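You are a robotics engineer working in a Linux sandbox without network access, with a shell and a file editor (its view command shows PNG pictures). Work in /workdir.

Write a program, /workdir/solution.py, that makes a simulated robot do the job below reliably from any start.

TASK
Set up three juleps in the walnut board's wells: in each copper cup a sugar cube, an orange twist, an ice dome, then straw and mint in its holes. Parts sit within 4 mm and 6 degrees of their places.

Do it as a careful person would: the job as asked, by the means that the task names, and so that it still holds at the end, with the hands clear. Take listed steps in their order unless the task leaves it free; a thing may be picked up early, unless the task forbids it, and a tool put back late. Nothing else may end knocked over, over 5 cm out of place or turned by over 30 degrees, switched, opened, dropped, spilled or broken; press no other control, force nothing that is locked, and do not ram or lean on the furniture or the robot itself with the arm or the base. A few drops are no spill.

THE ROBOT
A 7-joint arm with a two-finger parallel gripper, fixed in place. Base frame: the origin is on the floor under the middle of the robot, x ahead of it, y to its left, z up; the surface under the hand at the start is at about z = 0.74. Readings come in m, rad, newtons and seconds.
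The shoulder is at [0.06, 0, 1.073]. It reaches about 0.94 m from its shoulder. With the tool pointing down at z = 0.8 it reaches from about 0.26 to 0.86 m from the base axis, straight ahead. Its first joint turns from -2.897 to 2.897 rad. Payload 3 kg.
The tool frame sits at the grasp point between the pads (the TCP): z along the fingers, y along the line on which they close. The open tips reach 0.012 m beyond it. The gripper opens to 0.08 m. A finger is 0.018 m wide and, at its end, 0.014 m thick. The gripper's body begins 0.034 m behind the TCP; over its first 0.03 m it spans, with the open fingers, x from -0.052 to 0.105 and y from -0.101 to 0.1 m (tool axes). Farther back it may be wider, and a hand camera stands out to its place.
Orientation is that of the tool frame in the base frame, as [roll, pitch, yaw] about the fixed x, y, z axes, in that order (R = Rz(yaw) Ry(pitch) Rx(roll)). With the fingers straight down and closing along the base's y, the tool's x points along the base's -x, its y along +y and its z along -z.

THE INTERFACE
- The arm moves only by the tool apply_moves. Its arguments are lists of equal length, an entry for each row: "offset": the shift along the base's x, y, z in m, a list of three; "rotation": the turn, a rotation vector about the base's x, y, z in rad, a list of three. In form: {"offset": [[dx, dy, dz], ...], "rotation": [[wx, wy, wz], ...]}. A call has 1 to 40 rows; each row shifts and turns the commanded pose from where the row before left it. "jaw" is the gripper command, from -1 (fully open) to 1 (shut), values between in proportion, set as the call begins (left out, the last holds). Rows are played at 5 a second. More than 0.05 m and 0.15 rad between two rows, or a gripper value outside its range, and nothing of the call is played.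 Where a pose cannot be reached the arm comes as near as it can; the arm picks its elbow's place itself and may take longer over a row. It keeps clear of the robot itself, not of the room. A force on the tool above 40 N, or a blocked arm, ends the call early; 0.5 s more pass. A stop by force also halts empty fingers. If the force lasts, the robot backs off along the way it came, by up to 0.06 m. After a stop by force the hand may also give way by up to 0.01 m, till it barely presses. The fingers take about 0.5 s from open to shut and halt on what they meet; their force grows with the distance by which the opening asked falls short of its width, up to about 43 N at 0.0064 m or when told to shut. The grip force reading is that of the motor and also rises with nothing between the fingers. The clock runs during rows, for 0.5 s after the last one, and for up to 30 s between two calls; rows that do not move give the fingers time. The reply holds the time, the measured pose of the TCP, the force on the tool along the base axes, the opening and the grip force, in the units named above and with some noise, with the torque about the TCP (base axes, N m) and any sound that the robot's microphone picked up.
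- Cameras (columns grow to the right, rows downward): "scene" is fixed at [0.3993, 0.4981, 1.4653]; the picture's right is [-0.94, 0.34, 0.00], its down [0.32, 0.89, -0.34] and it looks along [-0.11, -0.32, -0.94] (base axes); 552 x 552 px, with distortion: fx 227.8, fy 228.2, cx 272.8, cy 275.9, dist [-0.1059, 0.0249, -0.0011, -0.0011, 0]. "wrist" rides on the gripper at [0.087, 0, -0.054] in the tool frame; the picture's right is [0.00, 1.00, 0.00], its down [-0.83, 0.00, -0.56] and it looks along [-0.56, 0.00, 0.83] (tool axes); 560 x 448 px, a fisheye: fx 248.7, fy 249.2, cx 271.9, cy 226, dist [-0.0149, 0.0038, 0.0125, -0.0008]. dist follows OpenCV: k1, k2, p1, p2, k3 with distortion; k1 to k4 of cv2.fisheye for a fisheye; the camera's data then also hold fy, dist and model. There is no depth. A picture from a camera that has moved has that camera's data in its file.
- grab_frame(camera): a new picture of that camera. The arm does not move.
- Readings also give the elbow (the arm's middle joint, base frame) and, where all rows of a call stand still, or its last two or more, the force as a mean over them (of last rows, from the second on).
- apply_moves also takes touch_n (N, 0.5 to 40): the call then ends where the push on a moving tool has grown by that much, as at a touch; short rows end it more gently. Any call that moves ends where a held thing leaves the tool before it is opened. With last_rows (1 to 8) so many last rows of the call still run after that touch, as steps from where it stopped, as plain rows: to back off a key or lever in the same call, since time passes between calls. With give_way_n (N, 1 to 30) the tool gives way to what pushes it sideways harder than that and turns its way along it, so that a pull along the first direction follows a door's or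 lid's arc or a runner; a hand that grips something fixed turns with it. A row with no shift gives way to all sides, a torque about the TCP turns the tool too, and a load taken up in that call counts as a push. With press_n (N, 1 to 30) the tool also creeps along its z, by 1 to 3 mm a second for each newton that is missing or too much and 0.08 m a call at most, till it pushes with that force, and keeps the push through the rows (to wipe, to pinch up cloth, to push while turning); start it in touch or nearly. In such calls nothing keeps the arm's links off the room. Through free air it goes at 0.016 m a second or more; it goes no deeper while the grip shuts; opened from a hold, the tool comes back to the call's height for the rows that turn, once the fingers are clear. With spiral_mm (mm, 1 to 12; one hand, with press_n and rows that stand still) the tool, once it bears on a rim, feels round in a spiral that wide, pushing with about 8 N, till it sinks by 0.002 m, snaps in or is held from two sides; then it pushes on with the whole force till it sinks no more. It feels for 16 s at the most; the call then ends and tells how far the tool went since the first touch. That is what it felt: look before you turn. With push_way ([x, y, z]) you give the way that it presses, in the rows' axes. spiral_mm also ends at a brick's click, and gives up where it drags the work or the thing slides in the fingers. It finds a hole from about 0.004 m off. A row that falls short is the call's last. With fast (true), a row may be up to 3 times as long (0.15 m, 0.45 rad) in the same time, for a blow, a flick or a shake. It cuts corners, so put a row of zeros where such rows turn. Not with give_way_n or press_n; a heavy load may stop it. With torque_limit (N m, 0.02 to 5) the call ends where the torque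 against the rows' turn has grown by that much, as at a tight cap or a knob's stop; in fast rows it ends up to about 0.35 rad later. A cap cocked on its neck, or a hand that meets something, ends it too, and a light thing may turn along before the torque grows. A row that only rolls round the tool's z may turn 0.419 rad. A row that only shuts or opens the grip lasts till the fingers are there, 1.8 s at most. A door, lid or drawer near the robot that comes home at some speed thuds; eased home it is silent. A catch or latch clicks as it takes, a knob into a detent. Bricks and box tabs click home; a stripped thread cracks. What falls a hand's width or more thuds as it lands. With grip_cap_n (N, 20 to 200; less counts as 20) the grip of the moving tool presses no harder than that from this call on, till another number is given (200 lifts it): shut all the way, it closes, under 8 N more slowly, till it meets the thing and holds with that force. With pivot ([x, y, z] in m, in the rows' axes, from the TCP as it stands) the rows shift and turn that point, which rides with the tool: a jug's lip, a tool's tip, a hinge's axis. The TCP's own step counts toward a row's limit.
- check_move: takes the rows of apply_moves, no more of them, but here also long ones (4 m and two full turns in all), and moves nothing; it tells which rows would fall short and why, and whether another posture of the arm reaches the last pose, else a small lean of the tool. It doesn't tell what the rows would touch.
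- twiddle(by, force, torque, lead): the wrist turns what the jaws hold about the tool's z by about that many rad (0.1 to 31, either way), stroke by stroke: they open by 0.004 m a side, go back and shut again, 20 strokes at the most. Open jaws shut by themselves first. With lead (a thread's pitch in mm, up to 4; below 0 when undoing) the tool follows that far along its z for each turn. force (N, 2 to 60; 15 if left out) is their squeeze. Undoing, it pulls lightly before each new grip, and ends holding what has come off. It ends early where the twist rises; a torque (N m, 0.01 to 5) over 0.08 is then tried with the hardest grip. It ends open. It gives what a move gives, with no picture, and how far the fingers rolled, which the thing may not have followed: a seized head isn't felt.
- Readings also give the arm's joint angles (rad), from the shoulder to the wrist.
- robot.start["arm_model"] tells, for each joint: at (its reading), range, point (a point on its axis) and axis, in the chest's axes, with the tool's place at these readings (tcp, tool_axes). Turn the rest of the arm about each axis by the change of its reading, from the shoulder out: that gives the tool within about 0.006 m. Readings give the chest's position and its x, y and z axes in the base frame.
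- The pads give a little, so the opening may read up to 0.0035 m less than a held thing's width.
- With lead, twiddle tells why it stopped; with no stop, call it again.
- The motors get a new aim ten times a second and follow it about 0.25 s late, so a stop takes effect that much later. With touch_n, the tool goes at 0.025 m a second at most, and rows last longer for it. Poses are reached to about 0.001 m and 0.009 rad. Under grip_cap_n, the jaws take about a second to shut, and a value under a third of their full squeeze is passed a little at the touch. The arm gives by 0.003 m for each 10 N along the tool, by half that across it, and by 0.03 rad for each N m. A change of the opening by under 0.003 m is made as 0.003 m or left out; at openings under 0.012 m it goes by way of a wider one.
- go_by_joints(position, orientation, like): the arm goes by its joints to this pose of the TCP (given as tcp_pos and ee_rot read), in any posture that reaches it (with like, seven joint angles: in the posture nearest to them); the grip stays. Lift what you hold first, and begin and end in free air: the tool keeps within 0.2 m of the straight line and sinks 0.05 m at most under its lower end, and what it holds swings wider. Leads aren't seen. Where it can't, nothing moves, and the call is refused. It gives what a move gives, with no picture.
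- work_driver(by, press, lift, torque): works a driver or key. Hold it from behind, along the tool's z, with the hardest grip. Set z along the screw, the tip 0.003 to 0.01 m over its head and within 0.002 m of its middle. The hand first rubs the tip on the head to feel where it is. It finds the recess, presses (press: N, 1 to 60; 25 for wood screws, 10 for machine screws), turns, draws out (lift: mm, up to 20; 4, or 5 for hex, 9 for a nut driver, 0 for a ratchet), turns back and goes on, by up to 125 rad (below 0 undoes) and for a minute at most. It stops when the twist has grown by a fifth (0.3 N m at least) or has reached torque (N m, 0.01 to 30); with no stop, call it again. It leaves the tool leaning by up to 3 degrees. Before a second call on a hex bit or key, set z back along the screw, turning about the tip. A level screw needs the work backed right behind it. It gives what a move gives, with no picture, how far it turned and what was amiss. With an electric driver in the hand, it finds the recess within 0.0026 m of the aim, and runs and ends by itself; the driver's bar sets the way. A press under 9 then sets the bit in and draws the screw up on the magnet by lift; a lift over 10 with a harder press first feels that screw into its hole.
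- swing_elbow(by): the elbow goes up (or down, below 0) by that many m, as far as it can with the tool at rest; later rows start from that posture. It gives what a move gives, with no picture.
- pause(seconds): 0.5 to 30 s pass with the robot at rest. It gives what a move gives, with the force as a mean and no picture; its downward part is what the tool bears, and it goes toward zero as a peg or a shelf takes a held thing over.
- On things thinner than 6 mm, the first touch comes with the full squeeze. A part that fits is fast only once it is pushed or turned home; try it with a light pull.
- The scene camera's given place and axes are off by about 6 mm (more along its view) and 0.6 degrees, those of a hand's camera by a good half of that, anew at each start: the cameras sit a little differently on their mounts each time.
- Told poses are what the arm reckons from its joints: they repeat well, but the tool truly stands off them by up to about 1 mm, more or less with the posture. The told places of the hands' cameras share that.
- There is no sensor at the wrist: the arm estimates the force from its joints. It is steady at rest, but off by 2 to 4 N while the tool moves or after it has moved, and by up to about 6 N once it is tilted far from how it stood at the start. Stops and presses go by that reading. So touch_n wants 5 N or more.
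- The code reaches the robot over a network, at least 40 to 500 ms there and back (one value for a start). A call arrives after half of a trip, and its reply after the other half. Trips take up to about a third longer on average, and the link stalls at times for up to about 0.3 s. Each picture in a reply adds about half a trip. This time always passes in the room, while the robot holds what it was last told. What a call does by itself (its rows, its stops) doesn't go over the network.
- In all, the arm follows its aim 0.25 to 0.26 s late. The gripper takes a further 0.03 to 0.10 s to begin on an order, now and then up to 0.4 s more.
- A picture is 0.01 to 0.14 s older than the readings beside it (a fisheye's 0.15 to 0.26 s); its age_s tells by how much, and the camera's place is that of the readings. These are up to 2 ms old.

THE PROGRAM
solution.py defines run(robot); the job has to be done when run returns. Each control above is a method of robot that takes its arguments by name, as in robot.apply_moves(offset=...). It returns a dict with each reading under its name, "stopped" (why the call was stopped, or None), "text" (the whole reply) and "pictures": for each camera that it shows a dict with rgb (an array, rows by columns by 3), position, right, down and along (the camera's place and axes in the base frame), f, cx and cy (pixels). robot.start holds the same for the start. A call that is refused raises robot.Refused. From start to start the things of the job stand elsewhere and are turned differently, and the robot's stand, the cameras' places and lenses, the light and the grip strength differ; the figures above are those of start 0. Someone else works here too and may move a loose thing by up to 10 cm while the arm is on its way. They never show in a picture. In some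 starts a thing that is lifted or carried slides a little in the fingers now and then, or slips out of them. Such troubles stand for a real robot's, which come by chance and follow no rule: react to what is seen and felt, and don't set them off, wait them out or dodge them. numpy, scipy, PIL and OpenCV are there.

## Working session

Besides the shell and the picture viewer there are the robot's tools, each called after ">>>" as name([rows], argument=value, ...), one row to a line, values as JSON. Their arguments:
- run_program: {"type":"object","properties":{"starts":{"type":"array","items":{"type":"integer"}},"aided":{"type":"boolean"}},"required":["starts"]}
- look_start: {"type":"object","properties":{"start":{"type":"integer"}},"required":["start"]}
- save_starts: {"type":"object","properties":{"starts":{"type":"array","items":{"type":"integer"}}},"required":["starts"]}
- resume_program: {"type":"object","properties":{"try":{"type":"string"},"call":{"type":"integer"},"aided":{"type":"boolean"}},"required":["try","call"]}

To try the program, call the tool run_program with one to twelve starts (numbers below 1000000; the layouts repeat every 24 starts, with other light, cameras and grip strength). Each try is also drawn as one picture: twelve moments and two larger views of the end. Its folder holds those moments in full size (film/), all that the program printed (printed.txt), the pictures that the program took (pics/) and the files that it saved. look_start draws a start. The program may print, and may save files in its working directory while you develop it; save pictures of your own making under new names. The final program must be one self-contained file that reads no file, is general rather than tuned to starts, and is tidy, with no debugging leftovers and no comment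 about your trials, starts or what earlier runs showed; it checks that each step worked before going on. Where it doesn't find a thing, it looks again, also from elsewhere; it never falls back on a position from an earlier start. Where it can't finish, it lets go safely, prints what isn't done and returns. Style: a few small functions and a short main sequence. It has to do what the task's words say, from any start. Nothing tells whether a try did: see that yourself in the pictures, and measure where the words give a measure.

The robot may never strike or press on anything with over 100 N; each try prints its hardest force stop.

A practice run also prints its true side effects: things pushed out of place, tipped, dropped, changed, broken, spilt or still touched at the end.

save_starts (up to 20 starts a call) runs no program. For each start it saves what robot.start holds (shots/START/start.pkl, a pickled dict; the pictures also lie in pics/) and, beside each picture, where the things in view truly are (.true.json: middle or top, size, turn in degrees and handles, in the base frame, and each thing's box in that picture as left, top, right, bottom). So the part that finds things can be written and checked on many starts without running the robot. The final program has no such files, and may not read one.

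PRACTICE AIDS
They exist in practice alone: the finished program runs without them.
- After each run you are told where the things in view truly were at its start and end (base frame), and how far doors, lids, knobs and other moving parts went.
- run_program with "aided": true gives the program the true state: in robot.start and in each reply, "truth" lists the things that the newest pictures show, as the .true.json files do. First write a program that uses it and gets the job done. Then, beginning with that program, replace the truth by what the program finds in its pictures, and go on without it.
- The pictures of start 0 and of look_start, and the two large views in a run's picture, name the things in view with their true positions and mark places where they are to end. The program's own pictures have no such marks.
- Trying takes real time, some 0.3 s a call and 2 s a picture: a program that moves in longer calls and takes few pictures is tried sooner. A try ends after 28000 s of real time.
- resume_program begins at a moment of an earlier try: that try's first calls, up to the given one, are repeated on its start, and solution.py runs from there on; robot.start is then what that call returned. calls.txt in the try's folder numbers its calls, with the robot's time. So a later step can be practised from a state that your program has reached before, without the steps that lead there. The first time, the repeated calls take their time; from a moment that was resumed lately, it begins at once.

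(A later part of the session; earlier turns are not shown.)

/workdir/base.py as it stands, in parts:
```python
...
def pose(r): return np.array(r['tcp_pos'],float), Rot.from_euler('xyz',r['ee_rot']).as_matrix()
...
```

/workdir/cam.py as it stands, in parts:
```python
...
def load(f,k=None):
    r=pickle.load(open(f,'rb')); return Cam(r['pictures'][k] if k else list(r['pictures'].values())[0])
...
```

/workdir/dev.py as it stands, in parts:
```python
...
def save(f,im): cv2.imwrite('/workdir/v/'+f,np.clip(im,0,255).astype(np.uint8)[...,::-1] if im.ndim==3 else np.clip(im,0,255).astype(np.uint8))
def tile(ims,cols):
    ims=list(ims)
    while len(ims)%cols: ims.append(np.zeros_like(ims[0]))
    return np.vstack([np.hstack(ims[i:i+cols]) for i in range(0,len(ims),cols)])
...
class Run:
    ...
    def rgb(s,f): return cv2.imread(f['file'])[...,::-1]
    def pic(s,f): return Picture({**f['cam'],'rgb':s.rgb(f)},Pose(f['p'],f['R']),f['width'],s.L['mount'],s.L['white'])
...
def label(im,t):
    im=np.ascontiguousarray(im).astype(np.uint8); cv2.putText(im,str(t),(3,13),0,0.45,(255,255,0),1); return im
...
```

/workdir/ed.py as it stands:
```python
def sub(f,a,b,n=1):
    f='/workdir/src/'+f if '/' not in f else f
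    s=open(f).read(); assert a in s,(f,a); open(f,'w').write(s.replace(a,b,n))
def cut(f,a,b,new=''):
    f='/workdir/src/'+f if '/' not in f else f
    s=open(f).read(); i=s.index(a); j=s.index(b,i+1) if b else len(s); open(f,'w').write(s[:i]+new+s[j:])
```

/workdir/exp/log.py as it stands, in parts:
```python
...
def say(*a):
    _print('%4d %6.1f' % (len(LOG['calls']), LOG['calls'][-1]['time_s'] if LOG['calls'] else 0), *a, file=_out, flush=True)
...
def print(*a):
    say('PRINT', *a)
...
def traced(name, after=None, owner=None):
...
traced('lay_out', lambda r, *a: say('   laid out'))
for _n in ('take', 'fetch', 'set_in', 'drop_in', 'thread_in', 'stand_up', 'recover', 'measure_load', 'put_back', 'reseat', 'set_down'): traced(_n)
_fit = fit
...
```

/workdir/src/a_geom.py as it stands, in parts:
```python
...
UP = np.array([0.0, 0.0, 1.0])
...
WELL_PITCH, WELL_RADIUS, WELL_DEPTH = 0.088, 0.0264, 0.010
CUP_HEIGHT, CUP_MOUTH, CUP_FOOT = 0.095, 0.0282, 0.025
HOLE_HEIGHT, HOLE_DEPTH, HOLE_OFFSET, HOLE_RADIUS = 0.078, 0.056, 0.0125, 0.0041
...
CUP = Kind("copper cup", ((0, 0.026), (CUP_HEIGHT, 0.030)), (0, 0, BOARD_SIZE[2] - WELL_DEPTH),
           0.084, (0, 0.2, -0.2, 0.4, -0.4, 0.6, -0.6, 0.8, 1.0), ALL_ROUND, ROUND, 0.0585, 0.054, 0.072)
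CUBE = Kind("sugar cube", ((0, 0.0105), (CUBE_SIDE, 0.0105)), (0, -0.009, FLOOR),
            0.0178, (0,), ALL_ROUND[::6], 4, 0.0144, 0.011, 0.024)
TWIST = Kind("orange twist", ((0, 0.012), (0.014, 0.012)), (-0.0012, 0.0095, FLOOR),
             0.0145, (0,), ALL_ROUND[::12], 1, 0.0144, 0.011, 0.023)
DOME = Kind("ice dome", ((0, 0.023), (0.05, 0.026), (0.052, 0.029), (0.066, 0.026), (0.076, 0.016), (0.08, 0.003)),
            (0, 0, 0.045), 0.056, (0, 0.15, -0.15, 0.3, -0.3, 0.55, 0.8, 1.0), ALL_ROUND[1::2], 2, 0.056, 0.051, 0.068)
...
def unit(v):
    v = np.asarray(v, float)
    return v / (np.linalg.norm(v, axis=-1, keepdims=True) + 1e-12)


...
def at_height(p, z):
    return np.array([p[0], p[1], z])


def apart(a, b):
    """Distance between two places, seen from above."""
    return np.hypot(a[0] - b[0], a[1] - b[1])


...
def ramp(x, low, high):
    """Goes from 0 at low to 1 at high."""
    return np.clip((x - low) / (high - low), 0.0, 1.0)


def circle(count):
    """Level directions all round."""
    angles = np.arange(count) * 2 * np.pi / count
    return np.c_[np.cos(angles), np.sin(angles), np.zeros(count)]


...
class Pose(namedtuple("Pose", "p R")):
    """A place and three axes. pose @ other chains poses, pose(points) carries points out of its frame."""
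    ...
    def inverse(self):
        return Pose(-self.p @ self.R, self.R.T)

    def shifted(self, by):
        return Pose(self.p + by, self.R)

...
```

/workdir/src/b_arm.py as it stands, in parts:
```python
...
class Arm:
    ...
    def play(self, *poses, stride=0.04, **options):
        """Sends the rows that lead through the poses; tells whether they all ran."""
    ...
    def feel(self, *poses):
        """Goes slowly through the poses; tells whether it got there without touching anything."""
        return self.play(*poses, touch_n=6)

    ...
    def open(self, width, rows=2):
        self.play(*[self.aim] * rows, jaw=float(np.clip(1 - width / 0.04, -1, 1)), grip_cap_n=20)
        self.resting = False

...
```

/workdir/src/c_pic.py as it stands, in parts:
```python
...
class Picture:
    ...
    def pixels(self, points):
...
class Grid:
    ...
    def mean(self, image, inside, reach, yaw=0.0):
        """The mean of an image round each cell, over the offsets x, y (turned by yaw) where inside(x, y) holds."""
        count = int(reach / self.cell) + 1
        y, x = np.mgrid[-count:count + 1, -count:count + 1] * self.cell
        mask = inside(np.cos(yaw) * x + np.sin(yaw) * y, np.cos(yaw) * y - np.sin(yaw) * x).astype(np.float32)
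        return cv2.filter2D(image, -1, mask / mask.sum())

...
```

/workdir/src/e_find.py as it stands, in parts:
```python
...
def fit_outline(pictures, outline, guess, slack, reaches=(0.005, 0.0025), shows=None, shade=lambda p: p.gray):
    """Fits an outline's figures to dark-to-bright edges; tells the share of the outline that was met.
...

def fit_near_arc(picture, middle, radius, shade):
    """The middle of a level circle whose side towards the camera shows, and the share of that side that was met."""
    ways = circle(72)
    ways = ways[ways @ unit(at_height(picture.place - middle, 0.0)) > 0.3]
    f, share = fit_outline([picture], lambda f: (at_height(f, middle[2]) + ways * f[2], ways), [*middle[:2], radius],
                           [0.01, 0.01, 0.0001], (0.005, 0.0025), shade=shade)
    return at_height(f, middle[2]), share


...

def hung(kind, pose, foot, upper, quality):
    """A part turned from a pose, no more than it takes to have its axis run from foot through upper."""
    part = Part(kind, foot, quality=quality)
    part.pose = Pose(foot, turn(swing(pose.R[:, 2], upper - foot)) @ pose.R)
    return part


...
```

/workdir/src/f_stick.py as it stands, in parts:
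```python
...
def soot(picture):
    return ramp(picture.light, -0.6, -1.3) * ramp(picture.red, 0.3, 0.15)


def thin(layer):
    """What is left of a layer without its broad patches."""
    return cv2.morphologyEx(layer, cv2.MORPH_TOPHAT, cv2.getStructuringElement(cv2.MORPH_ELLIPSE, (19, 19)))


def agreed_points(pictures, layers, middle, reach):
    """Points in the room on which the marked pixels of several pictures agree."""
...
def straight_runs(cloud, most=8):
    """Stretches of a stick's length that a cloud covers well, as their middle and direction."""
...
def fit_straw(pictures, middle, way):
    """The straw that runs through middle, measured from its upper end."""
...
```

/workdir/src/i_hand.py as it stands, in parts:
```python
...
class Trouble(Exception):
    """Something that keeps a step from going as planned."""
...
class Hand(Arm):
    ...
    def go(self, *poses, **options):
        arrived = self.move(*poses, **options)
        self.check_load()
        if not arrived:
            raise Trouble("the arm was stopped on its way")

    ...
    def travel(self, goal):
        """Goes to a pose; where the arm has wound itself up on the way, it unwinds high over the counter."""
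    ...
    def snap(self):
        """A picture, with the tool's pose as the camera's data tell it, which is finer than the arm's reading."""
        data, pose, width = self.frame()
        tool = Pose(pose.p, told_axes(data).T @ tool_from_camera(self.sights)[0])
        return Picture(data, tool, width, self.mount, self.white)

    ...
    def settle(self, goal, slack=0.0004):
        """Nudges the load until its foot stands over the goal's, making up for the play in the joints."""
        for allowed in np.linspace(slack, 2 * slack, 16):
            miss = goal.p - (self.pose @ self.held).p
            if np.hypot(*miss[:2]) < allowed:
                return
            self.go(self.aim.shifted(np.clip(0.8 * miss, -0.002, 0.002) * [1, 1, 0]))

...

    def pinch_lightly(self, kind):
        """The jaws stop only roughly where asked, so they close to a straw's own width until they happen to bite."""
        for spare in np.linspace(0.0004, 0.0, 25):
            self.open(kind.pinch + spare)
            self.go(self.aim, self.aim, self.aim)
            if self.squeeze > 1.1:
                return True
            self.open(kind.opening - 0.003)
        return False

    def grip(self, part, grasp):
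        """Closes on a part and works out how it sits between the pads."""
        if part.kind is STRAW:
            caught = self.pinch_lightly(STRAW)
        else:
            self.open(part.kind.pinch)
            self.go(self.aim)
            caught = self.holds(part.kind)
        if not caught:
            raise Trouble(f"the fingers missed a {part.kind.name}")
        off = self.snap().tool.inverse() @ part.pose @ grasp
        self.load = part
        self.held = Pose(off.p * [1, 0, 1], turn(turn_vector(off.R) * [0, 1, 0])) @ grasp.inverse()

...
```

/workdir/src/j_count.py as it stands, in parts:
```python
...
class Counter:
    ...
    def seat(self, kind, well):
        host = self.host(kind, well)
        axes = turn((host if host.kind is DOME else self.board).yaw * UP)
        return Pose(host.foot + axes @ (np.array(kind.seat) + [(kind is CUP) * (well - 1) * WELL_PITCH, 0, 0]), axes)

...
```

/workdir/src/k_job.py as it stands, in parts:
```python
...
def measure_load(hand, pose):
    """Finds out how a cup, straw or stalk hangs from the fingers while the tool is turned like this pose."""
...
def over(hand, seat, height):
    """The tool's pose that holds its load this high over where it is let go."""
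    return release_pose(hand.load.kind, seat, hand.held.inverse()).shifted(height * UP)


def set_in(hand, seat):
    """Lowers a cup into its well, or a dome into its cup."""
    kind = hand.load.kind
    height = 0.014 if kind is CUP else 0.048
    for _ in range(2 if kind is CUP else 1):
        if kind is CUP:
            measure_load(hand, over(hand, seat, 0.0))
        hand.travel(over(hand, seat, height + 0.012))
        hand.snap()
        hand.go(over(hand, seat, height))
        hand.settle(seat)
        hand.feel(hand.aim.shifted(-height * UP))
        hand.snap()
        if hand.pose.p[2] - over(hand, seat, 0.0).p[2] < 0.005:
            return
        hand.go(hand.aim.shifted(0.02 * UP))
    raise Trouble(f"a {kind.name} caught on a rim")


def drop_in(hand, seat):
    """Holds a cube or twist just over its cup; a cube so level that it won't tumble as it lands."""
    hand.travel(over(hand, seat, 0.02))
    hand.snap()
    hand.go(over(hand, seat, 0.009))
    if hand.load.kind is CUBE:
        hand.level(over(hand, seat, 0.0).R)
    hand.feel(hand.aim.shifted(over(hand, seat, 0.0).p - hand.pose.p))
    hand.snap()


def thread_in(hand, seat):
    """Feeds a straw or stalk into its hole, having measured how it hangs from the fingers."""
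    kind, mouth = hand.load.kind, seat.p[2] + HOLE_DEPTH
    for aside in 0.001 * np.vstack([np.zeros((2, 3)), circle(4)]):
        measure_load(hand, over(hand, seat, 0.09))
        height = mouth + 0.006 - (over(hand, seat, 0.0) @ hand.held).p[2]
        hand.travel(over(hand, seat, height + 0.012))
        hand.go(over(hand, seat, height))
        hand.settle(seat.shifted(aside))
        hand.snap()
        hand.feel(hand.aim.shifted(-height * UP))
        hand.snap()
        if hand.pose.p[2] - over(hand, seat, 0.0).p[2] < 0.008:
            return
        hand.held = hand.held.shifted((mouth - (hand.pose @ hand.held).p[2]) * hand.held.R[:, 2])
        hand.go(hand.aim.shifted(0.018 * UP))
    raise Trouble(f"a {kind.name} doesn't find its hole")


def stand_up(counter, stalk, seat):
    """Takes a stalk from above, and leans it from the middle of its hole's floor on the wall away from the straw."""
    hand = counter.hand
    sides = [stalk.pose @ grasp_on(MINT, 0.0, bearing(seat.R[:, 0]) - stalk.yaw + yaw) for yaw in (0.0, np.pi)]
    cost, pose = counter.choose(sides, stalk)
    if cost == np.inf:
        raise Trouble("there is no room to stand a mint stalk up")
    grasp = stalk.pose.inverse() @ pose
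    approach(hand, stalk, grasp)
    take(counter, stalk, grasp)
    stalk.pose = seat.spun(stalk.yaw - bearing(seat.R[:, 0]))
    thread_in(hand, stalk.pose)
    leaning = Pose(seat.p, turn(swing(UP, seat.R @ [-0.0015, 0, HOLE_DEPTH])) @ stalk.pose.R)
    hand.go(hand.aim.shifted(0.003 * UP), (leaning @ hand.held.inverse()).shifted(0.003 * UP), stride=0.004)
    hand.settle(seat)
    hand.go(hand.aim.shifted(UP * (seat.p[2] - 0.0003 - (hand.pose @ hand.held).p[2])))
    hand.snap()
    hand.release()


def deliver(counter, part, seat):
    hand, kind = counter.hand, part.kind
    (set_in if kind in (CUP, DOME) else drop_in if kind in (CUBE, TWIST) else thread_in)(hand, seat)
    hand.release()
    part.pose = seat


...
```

```bash
cd /workdir && cat runs/045_*/log.txt
```

```text
[array([0.593, 0.544, 0.808]), array([0.629, 0.508, 0.808])]
straw [0.593 0.544 0.808] 6.5 6.9 7.5 6.0 6.0 6.9 7.2 6.6 5.7 7.2 6.9 5.7 6.9 5.7 5.7 6.0 6.3
   lifted [0.0, 0.0, 0.1, 0.1]
straw [0.629 0.508 0.808] 6.3 7.2 6.0 6.9 6.0 6.6 5.7 5.7/0.3 5.7 6.6 7.2 6.3 6.9 6.3 6.9 6.3 6.6
   lifted [0.1, 0.1, 0.0, 0.1]
[array([0.657, 0.493, 0.808]), array([0.69 , 0.456, 0.808])]
straw [0.657 0.493 0.808] 6.5 7.2/2.5 8.1 7.8 8.4 6.3 5.7 8.1 6.3 7.2 7.8 8.4 6.6 7.2 8.4 5.7 7.5
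   lifted [0.0, 0.0, 0.0, 0.1]
straw [0.69  0.456 0.808] 6.3 5.7 5.7 5.7 7.2 6.6 5.7 5.7 6.0 7.5 6.9 6.6 8.7 6.0 7.5 6.9 7.2
   lifted [0.0, 0.0, 0.2, 0.1]
[array([0.629, 0.576, 0.808]), array([0.659, 0.536, 0.808])]
straw [0.629 0.576 0.808] 6.5 8.0 8.0 6.4 6.0 8.0 8.0 8.0 8.0 8.0 6.8 5.8 7.0 8.2 7.0 8.0 8.0
   lifted [0.1, 0.2, 0.0, 0.1]
straw [0.659 0.536 0.808] 6.3 6.8 5.6 6.0 5.6 6.2 5.6 6.8 6.0 6.0 6.4 6.2 5.6 6.8 6.4 6.0 6.4
   lifted [0.0, 0.1, 0.2, 0.0]
[array([ 0.757, -0.059,  0.808]), array([ 0.762, -0.109,  0.808])]
straw [ 0.757 -0.059  0.808] 6.5 6.0 7.3 7.0 7.0 8.3 8.3 7.5 8.8 6.5 5.7 6.5 6.0 7.7 6.5 7.0 8.3
   lifted [0.1, 0.0, 0.1, 0.0]
straw [ 0.762 -0.109  0.808] 6.3 8.3 7.0/3.8 8.0 7.5 7.3 7.0/3.4 8.0 7.7 6.3 6.0 6.5 5.7 7.3 7.0 6.0 6.5
   lifted [0.0, 0.0, 0.1, 0.0]
```

```bash
cd /workdir && python3 - <<'E'
import pickle,glob,numpy as np
for f in sorted(glob.glob('runs/043_*/log.pkl')):
    L=pickle.load(open(f,'rb')); C=L['calls']; i=0
    while i<len(C):
        if 'pinch_lightly' in C[i]['tag']:
            j=i
            while 'pinch_lightly' in C[j]['tag']: j+=1
            k=j; s=[]
            while k<len(C) and k<j+22 and (C[k]['grip_width'] is None or C[k]['grip_width']<0.009):
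                if C[k]['name']!='grab_frame': s.append('%.1f'%C[k]['finger_force'])
                k+=1
            print(f[14:17],j,'tries',(j-i+1)//3,'w %.1f f %.1f'%(C[j-1]['grip_width']*1e3,C[j-1]['finger_force']),'>',' '.join(s))
            i=j
        i+=1
E
```

```text
100 1055 tries 4 w 7.1 f 1.5 > 2.4 1.8 2.2 1.2 1.8 2.4 1.8 1.4 2.0 1.8 1.6 1.5 2.3
100 1188 tries 2 w 7.7 f 1.8 > 0.0 0.1 0.2 0.0 0.0 0.0 0.0 0.1 0.1 0.0 0.1 0.0 0.0
100 1283 tries 2 w 7.1 f 1.8 > 0.7 0.3 0.2 0.2 0.0 0.4 0.3 0.1 0.2
102 767 tries 12 w 6.8 f 1.6 > 1.1 0.8 1.4 1.4 1.5 1.5 1.6 1.5 1.4 1.7
102 962 tries 1 w 7.0 f 2.5 > 2.8 3.0 2.9 2.6 2.4 3.1 2.8 2.4 3.2
102 1140 tries 1 w 7.0 f 2.2 > 1.8 1.8 1.9 2.3 1.8 1.9 1.3 1.5 1.6 2.3 1.6 2.1 1.9
103 853 tries 25 w 14.7 f 0.0 > 
103 880 tries 4 w 7.0 f 1.2 > 0.8 1.0 0.9 1.0 0.3 1.1 0.8 0.9 0.3 1.1 1.0 1.0 0.6 0.3 1.0 0.6
103 1167 tries 12 w 6.9 f 1.6 > 1.2 1.5 1.3 1.5 1.7 1.6 2.0 1.7 1.3
103 1377 tries 3 w 7.2 f 1.9 > 1.8 1.3 2.0 2.3 1.7 1.7 1.7 2.3 1.5 1.7 1.9 1.6 1.6
104 601 tries 1 w 7.0 f 2.2 > 1.8 2.0 2.0 1.9 1.9 2.4 1.9 1.2 1.0 1.1 1.3 1.1 1.0 1.5 0.8
104 788 tries 1 w 6.9 f 1.5 > 0.4 0.8 1.0 0.7 0.3 0.5 0.5 0.8 0.9 0.8 0.8 0.3 0.6 0.3 0.8
104 1443 tries 8 w 7.0 f 2.2 > 1.8 1.6 1.5 2.0 1.7 1.6 1.8 1.3 1.8 1.4 1.8
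105 1465 tries 7 w 7.0 f 1.5 > 1.1 1.0 1.0 1.7 1.6 1.6 1.6 1.6 1.5 1.5 1.1 2.0 1.5 1.8
105 1548 tries 2 w 7.0 f 1.4 > 1.5 0.9 1.1 1.3 1.2 1.8 2.0 1.3 1.4
105 1628 tries 14 w 6.7 f 1.2 > 0.9 1.0 1.3 1.2 1.2 1.4 1.0 1.7 1.1 1.1 0.8 1.6 0.7 1.1 0.5 1.2 1.2
106 916 tries 8 w 7.0 f 1.6 > 1.3 1.7 1.4 1.5 1.7 1.8 1.0 1.0 0.6 0.6 0.8 1.1 1.0 0.9 0.6 1.0
106 1218 tries 10 w 6.9 f 1.9 > 1.6 2.1 1.4 1.3 1.5 1.6 1.4 1.2 1.2 1.6
106 1340 tries 3 w 7.0 f 1.4 > 2.3 1.9 1.6 1.7 0.7 1.4 1.2 1.3 1.1
107 1556 tries 2 w 6.8 f 2.8 > 2.0 3.2 2.3 2.3 2.5 2.4 2.7 2.5 2.3 1.7 2.4
107 1835 tries 1 w 7.2 f 1.5 > 2.2 2.3 2.4 2.4 2.6 1.7 2.1 1.0 1.7 1.4 1.3 1.5 1.3 1.4 1.4
107 1974 tries 6 w 6.8 f 1.6 > 1.9 1.4 1.3 0.9 1.1 1.7 0.9 1.6 1.1 0.7 1.3 1.0 1.4 1.2 1.1
108 864 tries 3 w 7.2 f 1.2 > 0.6 0.7 0.0 0.1 0.0 0.1 0.1 0.0 0.1 0.0 0.0 0.1
108 960 tries 6 w 7.2 f 1.7 > 1.8 1.5 1.4 1.6 1.4 1.7 1.5 1.8 1.4 0.8 0.5 0.3 0.1 1.0 1.0 0.1
108 1086 tries 4 w 7.2 f 1.3 > 0.4 0.9 0.1 0.0 0.0 0.0 0.0 0.0 0.1 0.0
109 1258 tries 10 w 6.7 f 1.2 > 1.4 1.2 0.6 1.3 0.6 1.3 1.5 1.0 0.9 1.6 0.8 0.5 0.9 1.6 1.0 1.1 1.5
109 1587 tries 17 w 6.7 f 1.7 > 2.1 2.2 1.8 1.6 1.6 2.3 2.4 1.8 2.0 1.9 1.3 1.9 1.9 2.0
110 674 tries 15 w 7.0 f 1.2 > 0.7 0.8 0.1 0.2 0.4 0.5 0.8 0.3 0.3 0.0 0.2 0.4 0.4 0.0 0.1 0.3
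110 812 tries 25 w 15.2 f 0.1 > 
110 860 tries 11 w 6.8 f 1.7 > 1.8 1.5 1.8 1.3 2.1 1.9 1.8 1.6 1.9 2.0 1.6 1.6 1.3 2.1 1.5 1.8
110 1076 tries 25 w 15.4 f 0.1 > 
110 1168 tries 25 w 15.4 f 0.1 > 
110 1214 tries 10 w 7.0 f 2.3 > 1.6 1.8 1.4 1.8 1.7 1.5 2.2 1.3 1.3 1.0 1.5 1.7 2.0
111 996 tries 3 w 6.9 f 1.4 > 1.0 1.7 1.4 0.8 1.3 0.9 0.9 1.5 1.0 1.3 1.6 1.2
111 1153 tries 8 w 7.2 f 2.0 > 1.1 0.9 1.8 0.7 1.1 1.7 1.0 1.4 1.4
111 1295 tries 4 w 6.9 f 1.4 > 0.6 1.1 0.7 0.7 1.3 0.5 1.1 1.6 1.2 1.0 0.8 1.1
```

```bash
cd /workdir && cat > t41.py <<'E'
from dev import *
ims=[]
for name,lo,hi in (('043_start108',690,700),('043_start100',1169,1176),('043_start106',851,860),('043_start107',1524,1533)):
    r=Run(name); G=[f for f in r.F if lo<=f['call']<=hi and f['tag'].endswith('look_closely')][:3]
    P=[r.pic(f) for f in G]
    T=[t for f in G for t in f['truth'] if t['name']=='black paper straw']
    mid=np.mean([p.place for p in P],0)
    t=min(T,key=lambda t:apart(t['centre'],mid)); c=np.array(t['centre'])
    print(name,c,[p.place-c for p in P])
    cloud=agreed_points(P,[thin(soot(p)) for p in P],c,0.02)
    runs=straight_runs(cloud); print(len(cloud),len(runs))
    for run in runs:
        s=fit_straw(P,*run); print('   run',run[0]-c,run[1],'fit',(s.middle-c)*1e3,s.way,s.quality)
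    for p in P:
        im=p.rgb.copy()
        for q in p.pixels(c+np.outer([-0.062,0,0.062],UP)): cv2.circle(im,tuple(int(v) for v in q),2,(255,0,0),-1)
        ims.append(label(im[30:400,60:500],name))
save('a.png',tile(ims,3))
E
python3 t41.py
```

```text
043_start108 [0.66 0.49 0.81] [array([0.04, 0.05, 0.2 ]), array([-0.05,  0.06,  0.2 ])]
177 1
   run [-0.    0.    0.03] [ 0.02  0.   -1.  ] fit [-0.69  0.1  80.46] [-0.03  0.03  1.  ] 0.0
043_start100 [0.53 0.62 0.81] [array([0.05, 0.04, 0.19]), array([-0.05,  0.04,  0.19]), array([ 0.  , -0.03,  0.19])]
470 3
   run [ 0.   -0.    0.01] [0.   0.02 1.  ] fit [ 3.26 -3.5   0.19] [-0.03  0.04  1.  ] 0.6949743267233182
   run [-0.03  0.04  0.  ] [ 0.   -0.01 -1.  ] fit [-27.43  37.98   0.25] [-0.  0.  1.] 0.7649151105057954
   run [-0.03  0.   -0.01] [ 0.   -0.24 -0.97] fit [-41.9   -4.36 -66.89] [0.12 0.2  0.97] 0.0
043_start106 [ 0.78 -0.16  0.81] [array([-0.01, -0.07,  0.2 ]), array([ 0.07, -0.02,  0.2 ]), array([-0.01,  0.02,  0.2 ])]
169 1
   run [ 0.   -0.    0.02] [ 0.02 -0.02  1.  ] fit [-0.25  0.49 20.35] [ 0.01 -0.    1.  ] 0.0
043_start107 [0.65 0.58 0.81] [array([ 0.06, -0.04,  0.2 ]), array([0.04, 0.06, 0.2 ]), array([-0.02, -0.01,  0.2 ])]
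371 3
   run [ 0.   -0.    0.02] [-0.    0.01 -1.  ] fit [-0.54 -0.89 22.04] [-0.01  0.    1.  ] 0.0
   run [ 0.04 -0.04  0.  ] [0.01 0.02 1.  ] fit [ 35.66 -35.19   0.25] [ 0. -0.  1.] 0.9629689327099898
   run [-0.01  0.04 -0.05] [ 0.41 -0.34  0.85] fit [-26.26  46.62 -76.11] [ 0.4  -0.35  0.85] 0.0
```

View /workdir/v/a.png

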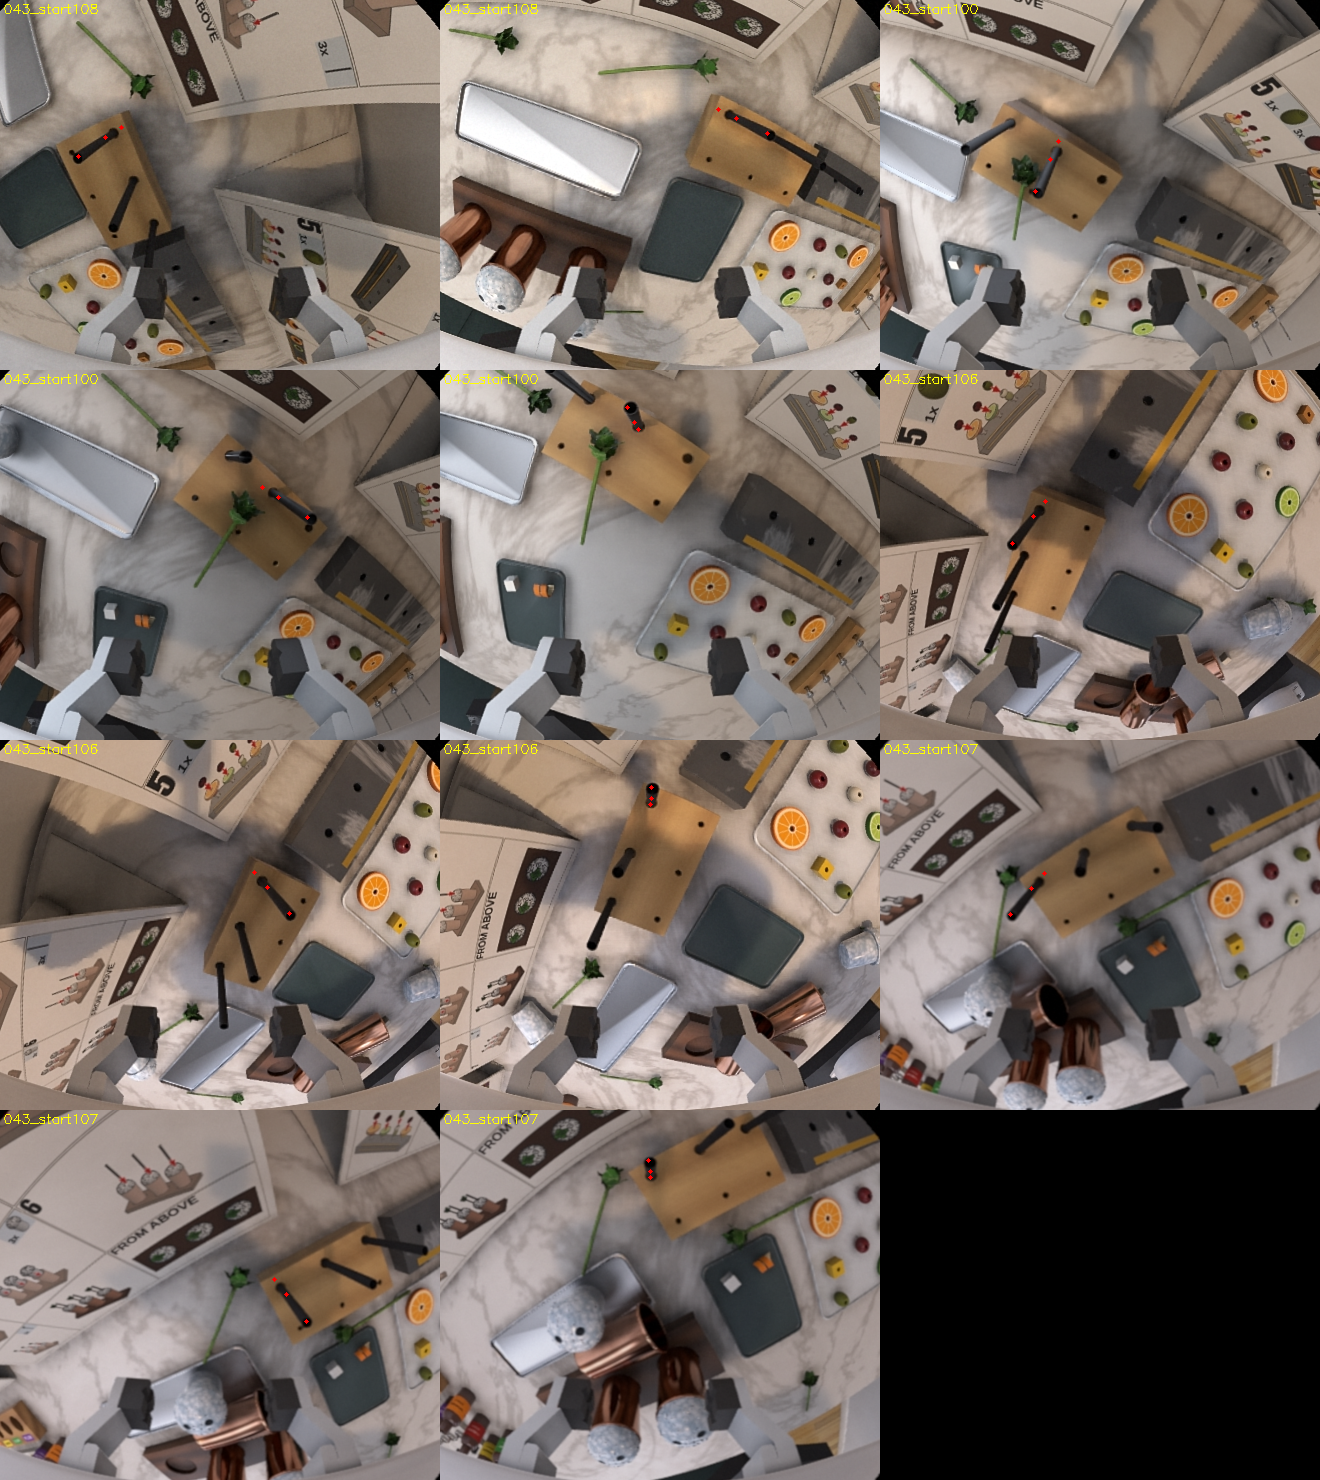

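```bash
cd /workdir && python3 - <<'E'
from ed import *
sub('a_geom.py','0.095, 0.0282, 0.025','0.095, 0.0282, 0.0242')
cut('e_find.py','def fit_near_arc','def hung','''def fit_near_arc(picture, middle, radius, reach, shade):
    """The middle of a level circle whose side towards the camera shows, and the share of that side that was met."""
    ways = circle(72)
    ways = ways[ways @ unit(at_height(picture.place - middle, 0.0)) > 0.35]
    f, share = fit_outline([picture], lambda f: (at_height(f, middle[2]) + ways * f[2], ways), [*middle[:2], radius],
                           [0.01, 0.01, 0.0001], (reach, 0.004, 0.0025), shade=shade)
    return at_height(f, middle[2]), share


def fit_held_cup(picture, pose):
    """The cup that hangs from the fingers about at this pose, measured by the edge of its foot against marble."""
    foot, share = fit_near_arc(picture, pose.p, CUP_FOOT, 0.014, lambda p: 0.5 * ramp(p.red - p.blue, 0.45, 0.05))
    return hung(CUP, pose, foot, pose(CUP.grip * UP), share)


def fit_cup_and_well(picture, pose, seat):
    """The cup that hangs just over a well, and the seat in that well, by the dark gap that shows between them."""
    foot, share = fit_near_arc(picture, pose.p, CUP_FOOT, 0.005, lambda p: np.float32(p.rgb @ [-2, 0, 1]) / 250)
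    mouth, clear = fit_near_arc(picture, seat(WELL_DEPTH * UP), WELL_RADIUS, 0.005, lambda p: 0.5 * p.light)
    return hung(CUP, pose, foot, pose(CUP.grip * UP), min(share, clear)), Pose(mouth - WELL_DEPTH * UP, seat.R)


''')
cut('k_job.py','def set_in','def drop_in','''def feel_in(hand, seat, depth):
    """Lowers the load into an opening this deep; tells whether it went in, and else lifts it off the rim again."""
    hand.settle(seat)
    hand.feel(hand.aim.shifted(UP * (over(hand, seat, 0.0).p[2] - hand.aim.p[2])))
    hand.snap()
    if hand.pose.p[2] - over(hand, seat, 0.0).p[2] < 0.005:
        return True
    sunk = seat.p[2] + depth - (hand.pose @ hand.held).p[2]
    hand.held = hand.held.shifted(np.clip(sunk - 0.001, -0.003, 0.003) * hand.held.R[:, 2])
    hand.go(hand.aim.shifted(UP * (0.01 + max(sunk, 0.0))))
    return False


def set_cup(hand, seat):
    """Centres a cup over its well by sight and lowers it, trying a little to all sides if it catches."""
    seen = None
    for aside in 0.001 * np.vstack([np.zeros((3, 3)), 0.8 * circle(5), -1.5 * circle(7)]):
        if not seen or seen.quality < 0.6:
            measure_load(hand, over(hand, seat, 0.0))
            hand.travel(over(hand, seat, WELL_DEPTH + 0.018))
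        hand.go(over(hand, seat, WELL_DEPTH + 0.008))
        picture = hand.snap()
        seen, well = fit_cup_and_well(picture, picture.tool @ hand.held, seat)
        if seen.quality > 0.6:
            hand.held, seat = picture.tool.inverse() @ seen.pose, well
        hand.go(over(hand, seat.shifted(aside), WELL_DEPTH + 0.003))
        if feel_in(hand, seat.shifted(aside), WELL_DEPTH):
            return
    raise Trouble("a cup catches on the edge of its well")


def set_dome(hand, seat):
    depth = CUP_HEIGHT - DOME.seat[2]
    hand.travel(over(hand, seat, depth + 0.01))
    for aside in 0.002 * np.vstack([np.zeros(3), circle(4)]):
        hand.snap()
        hand.go(over(hand, seat.shifted(aside), depth - 0.002))
        if feel_in(hand, seat.shifted(aside), depth):
            return
    raise Trouble("an ice dome catches on its cup's rim")


''')
cut('k_job.py','def thread_in','def stand_up','''def thread_in(hand, seat):
    """Feeds a straw or stalk into its hole, having measured how it hangs from the fingers."""
    for aside in 0.0012 * np.vstack([np.zeros((2, 3)), circle(6)]):
        measure_load(hand, over(hand, seat, 0.09))
        height = seat.p[2] + HOLE_DEPTH + 0.006 - (over(hand, seat, 0.0) @ hand.held).p[2]
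        hand.travel(over(hand, seat, height + 0.012))
        hand.go(over(hand, seat.shifted(aside), height))
        hand.snap()
        if feel_in(hand, seat.shifted(aside), HOLE_DEPTH):
            return
    raise Trouble(f"a {hand.load.kind.name} doesn't find its hole")


''')
sub('k_job.py','(set_in if kind in (CUP, DOME) else drop_in if kind in (CUBE, TWIST) else thread_in)(hand, seat)','{CUP: set_cup, CUBE: drop_in, TWIST: drop_in, DOME: set_dome}.get(kind, thread_in)(hand, seat)')
cut('i_hand.py','    def pinch_lightly','    def grip','''    def firmness(self):
        """The grip force, as the mean of a few readings."""
        readings = []
        for _ in range(4):
            self.play(self.aim)
            readings.append(self.squeeze)
        return np.mean(readings)

    def pinch_lightly(self, kind):
        """The jaws stop only roughly where asked, and would crush a straw if asked for less than its width.
        So they close to about that width until they happen to bite, and the bite lasts through a small lift."""
        here = self.aim
        for spare in np.r_[np.linspace(0.0004, 0.0001, 30), np.linspace(0.0001, 0.0, 15)]:
            self.open(kind.pinch + spare, rows=5)
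            if self.squeeze > 0.9 and self.firmness() > 1.3:
                self.go(here.shifted(0.004 * UP))
                if self.firmness() > 1.1:
                    self.go(here)
                    return True
                self.go(here)
            elif self.width < kind.width - 0.0008:
                return False
            self.open(kind.opening - 0.003)
        return False

''')
E
sed -i "s/'set_in', /'set_cup', 'set_dome', /" exp/log.py
cat >> exp/log.py <<'E'
traced('fit_cup_and_well', lambda r, pic, pose, seat: say('   gap q %.2f' % r[0].quality, 'cup', ((r[0].foot - pose.p) @ pic.tool.R * 1e3)[:2], 'well', ((r[1].p - seat.p) @ pic.tool.R * 1e3)[:2]))
traced('feel_in', lambda r, *a: r or say('   CAUGHT'))
E
for s in 103 110; do ./lg.sh 043_start$s | grep -B4 -A3 "pinch False" | cut -c1-130; done; python3 - <<'E'
import pickle
for s,j in ((103,853),(110,812),(110,1076)):
    C=pickle.load(open(f'/workdir/runs/043_start{s}/log.pkl','rb'))['calls']
    print(' '.join('%.1f/%.1f'%(c['grip_width']*1e3,c['finger_force']) for c in C[j-75:j] if c['grip_width'] and c['grip_width']<0.01)[:400])
E
```

```text
767  plan [783.3 -110. 808.2] 0.0 tilt 0.00
767  plan [784.6 -10. 808.2] 0.0 tilt 0.00
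767  plan [784. -59.9 808.2] 0.0 tilt 0.00
774  close t-e [0.4 1. -0.2] yaw -1 tilt 0
853  pinch False 0.0147 0.0
855  PRINT the fingers missed a straw
855  plan [783.3 -110. 808.2] 0.0 tilt 0.00
855  plan [784.6 -10. 808.2] 0.0 tilt 0.00
723  plan [686.2 524. 808.2] 0.2 tilt 0.20
723  plan [720.8 487.8 808.2] 0.2 tilt 0.20
730  close t-e [-1.2 1.9 -0.2] yaw -1 tilt 0
733  CALL swing_elbow time_s: 1048.8 tcp_pos: [0.6853, 0.5169, 0.8989] ee_rot: [-3.133, 0.192, -1.571] contact_force: [0.2
812  pinch False 0.0152 0.1
814  PRINT the fingers missed a straw
814  plan [686.2 523.1 808.2] 0.2 tilt 0.20
814  plan [720.8 487.8 808.2] 0.2 tilt 0.20
--
987  FIT straw 1
987  plan [686.2 523.1 808.2] 0.2 tilt 0.20
994  close t-e [-0.3 1.4 -0.2] yaw -5 tilt 0
997  CALL swing_elbow time_s: 1457.1 tcp_pos: [0.6833, 0.5162, 0.898] ee_rot: [3.142, 0.199, -2.094] contact_force: [-0.5,
1076  pinch False 0.0154 0.1
1078  PRINT the fingers missed a straw
1078  plan [686.3 522.6 808.2] 0.2 tilt 0.20
1085  close t-e [-0.8 1.3 0.8] yaw -3 tilt 1
1089  CALL swing_elbow time_s: 1586.5 tcp_pos: [0.6775, 0.5209, 0.8983] ee_rot: [-3.129, 0.211, -2.878] contact_force: [-0.
1168  pinch False 0.0154 0.1
1170  PRINT the fingers missed a straw
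1170  plan [685.8 523.7 808.2] 0.2 tilt 0.20
1177  close t-e [-0.8 1.9 0.8] yaw -5 tilt 0
7.0/1.0 7.0/0.5 8.2/0.1 8.2/0.1 8.2/0.1 8.2/0.0 6.9/0.8 6.9/0.9 7.8/0.0 7.8/0.0 7.7/0.1 7.7/0.1 7.4/0.0 7.4/0.2 6.9/0.2 6.9/0.5 7.8/0.1 7.8/0.0 7.7/0.1 7.7/0.2 7.4/0.1 7.4/0.0 6.7/0.4 6.9/0.0 7.7/0.0 7.7/0.1 7.4/0.0 7.4/0.1 6.9/0.1 6.9/0.1 7.7/0.1 7.7/0.2 7.4/0.1 7.4/0.0 6.9/0.2 6.9/0.1 7.7/0.1 7.7/0.0 7.4/0.1 7.4/0.0 6.9/0.1 6.9/0.1 7.7/0.0 7.7/0.0 7.4/0.1 7.4/0.1 6.9/0.0 6.9/0.1 7.8/0.0 7.8/0.0
8.0/0.1 8.0/0.0 8.0/0.0 8.0/0.1 8.2/0.0 8.2/0.0 8.2/0.1 8.2/0.0 8.3/0.1 8.3/0.1 8.6/0.0 8.6/0.1 7.1/0.0 7.1/0.0 8.2/0.1 8.2/0.0 8.5/0.0 8.5/0.1 7.8/0.1 7.8/0.0 7.4/0.0 7.4/0.0 7.0/0.9 7.0/0.4 8.2/0.0 8.2/0.0 8.2/0.1 8.2/0.1 8.2/0.1 8.2/0.1 8.5/0.0 8.5/0.0 7.8/0.0 7.8/0.1 7.6/0.1 7.6/0.2 7.3/0.1 7.3/0.0 8.6/0.1 8.6/0.0 7.2/0.1 7.2/0.0 8.4/0.0 8.4/0.1 7.4/0.1 7.4/0.1 7.1/0.0 7.1/0.0 8.2/0.1 8.2/0.2
8.0/0.1 8.0/0.1 8.0/0.1 8.0/0.1 8.2/0.0 8.2/0.1 8.2/0.1 8.2/0.1 8.4/0.1 8.4/0.1 8.6/0.1 8.6/0.2 7.4/0.1 7.4/0.2 8.8/0.1 8.8/0.1 7.7/0.0 7.7/0.3 7.3/0.0 7.3/0.0 8.6/0.0 8.6/0.0 7.2/0.0 7.2/0.1 8.5/0.1 8.5/0.1 7.9/0.0 7.9/0.1 7.8/0.1 7.8/0.0 7.6/0.0 7.6/0.0 7.3/0.1 7.3/0.1 7.4/0.1 7.4/0.0 7.9/0.0 7.9/0.1 7.8/0.0 7.8/0.0 7.6/0.0 7.6/0.0 7.2/0.0 7.2/0.1 7.4/0.0 7.4/0.2 7.6/0.0 7.6/0.0 7.3/0.0 7.3/0.0
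```

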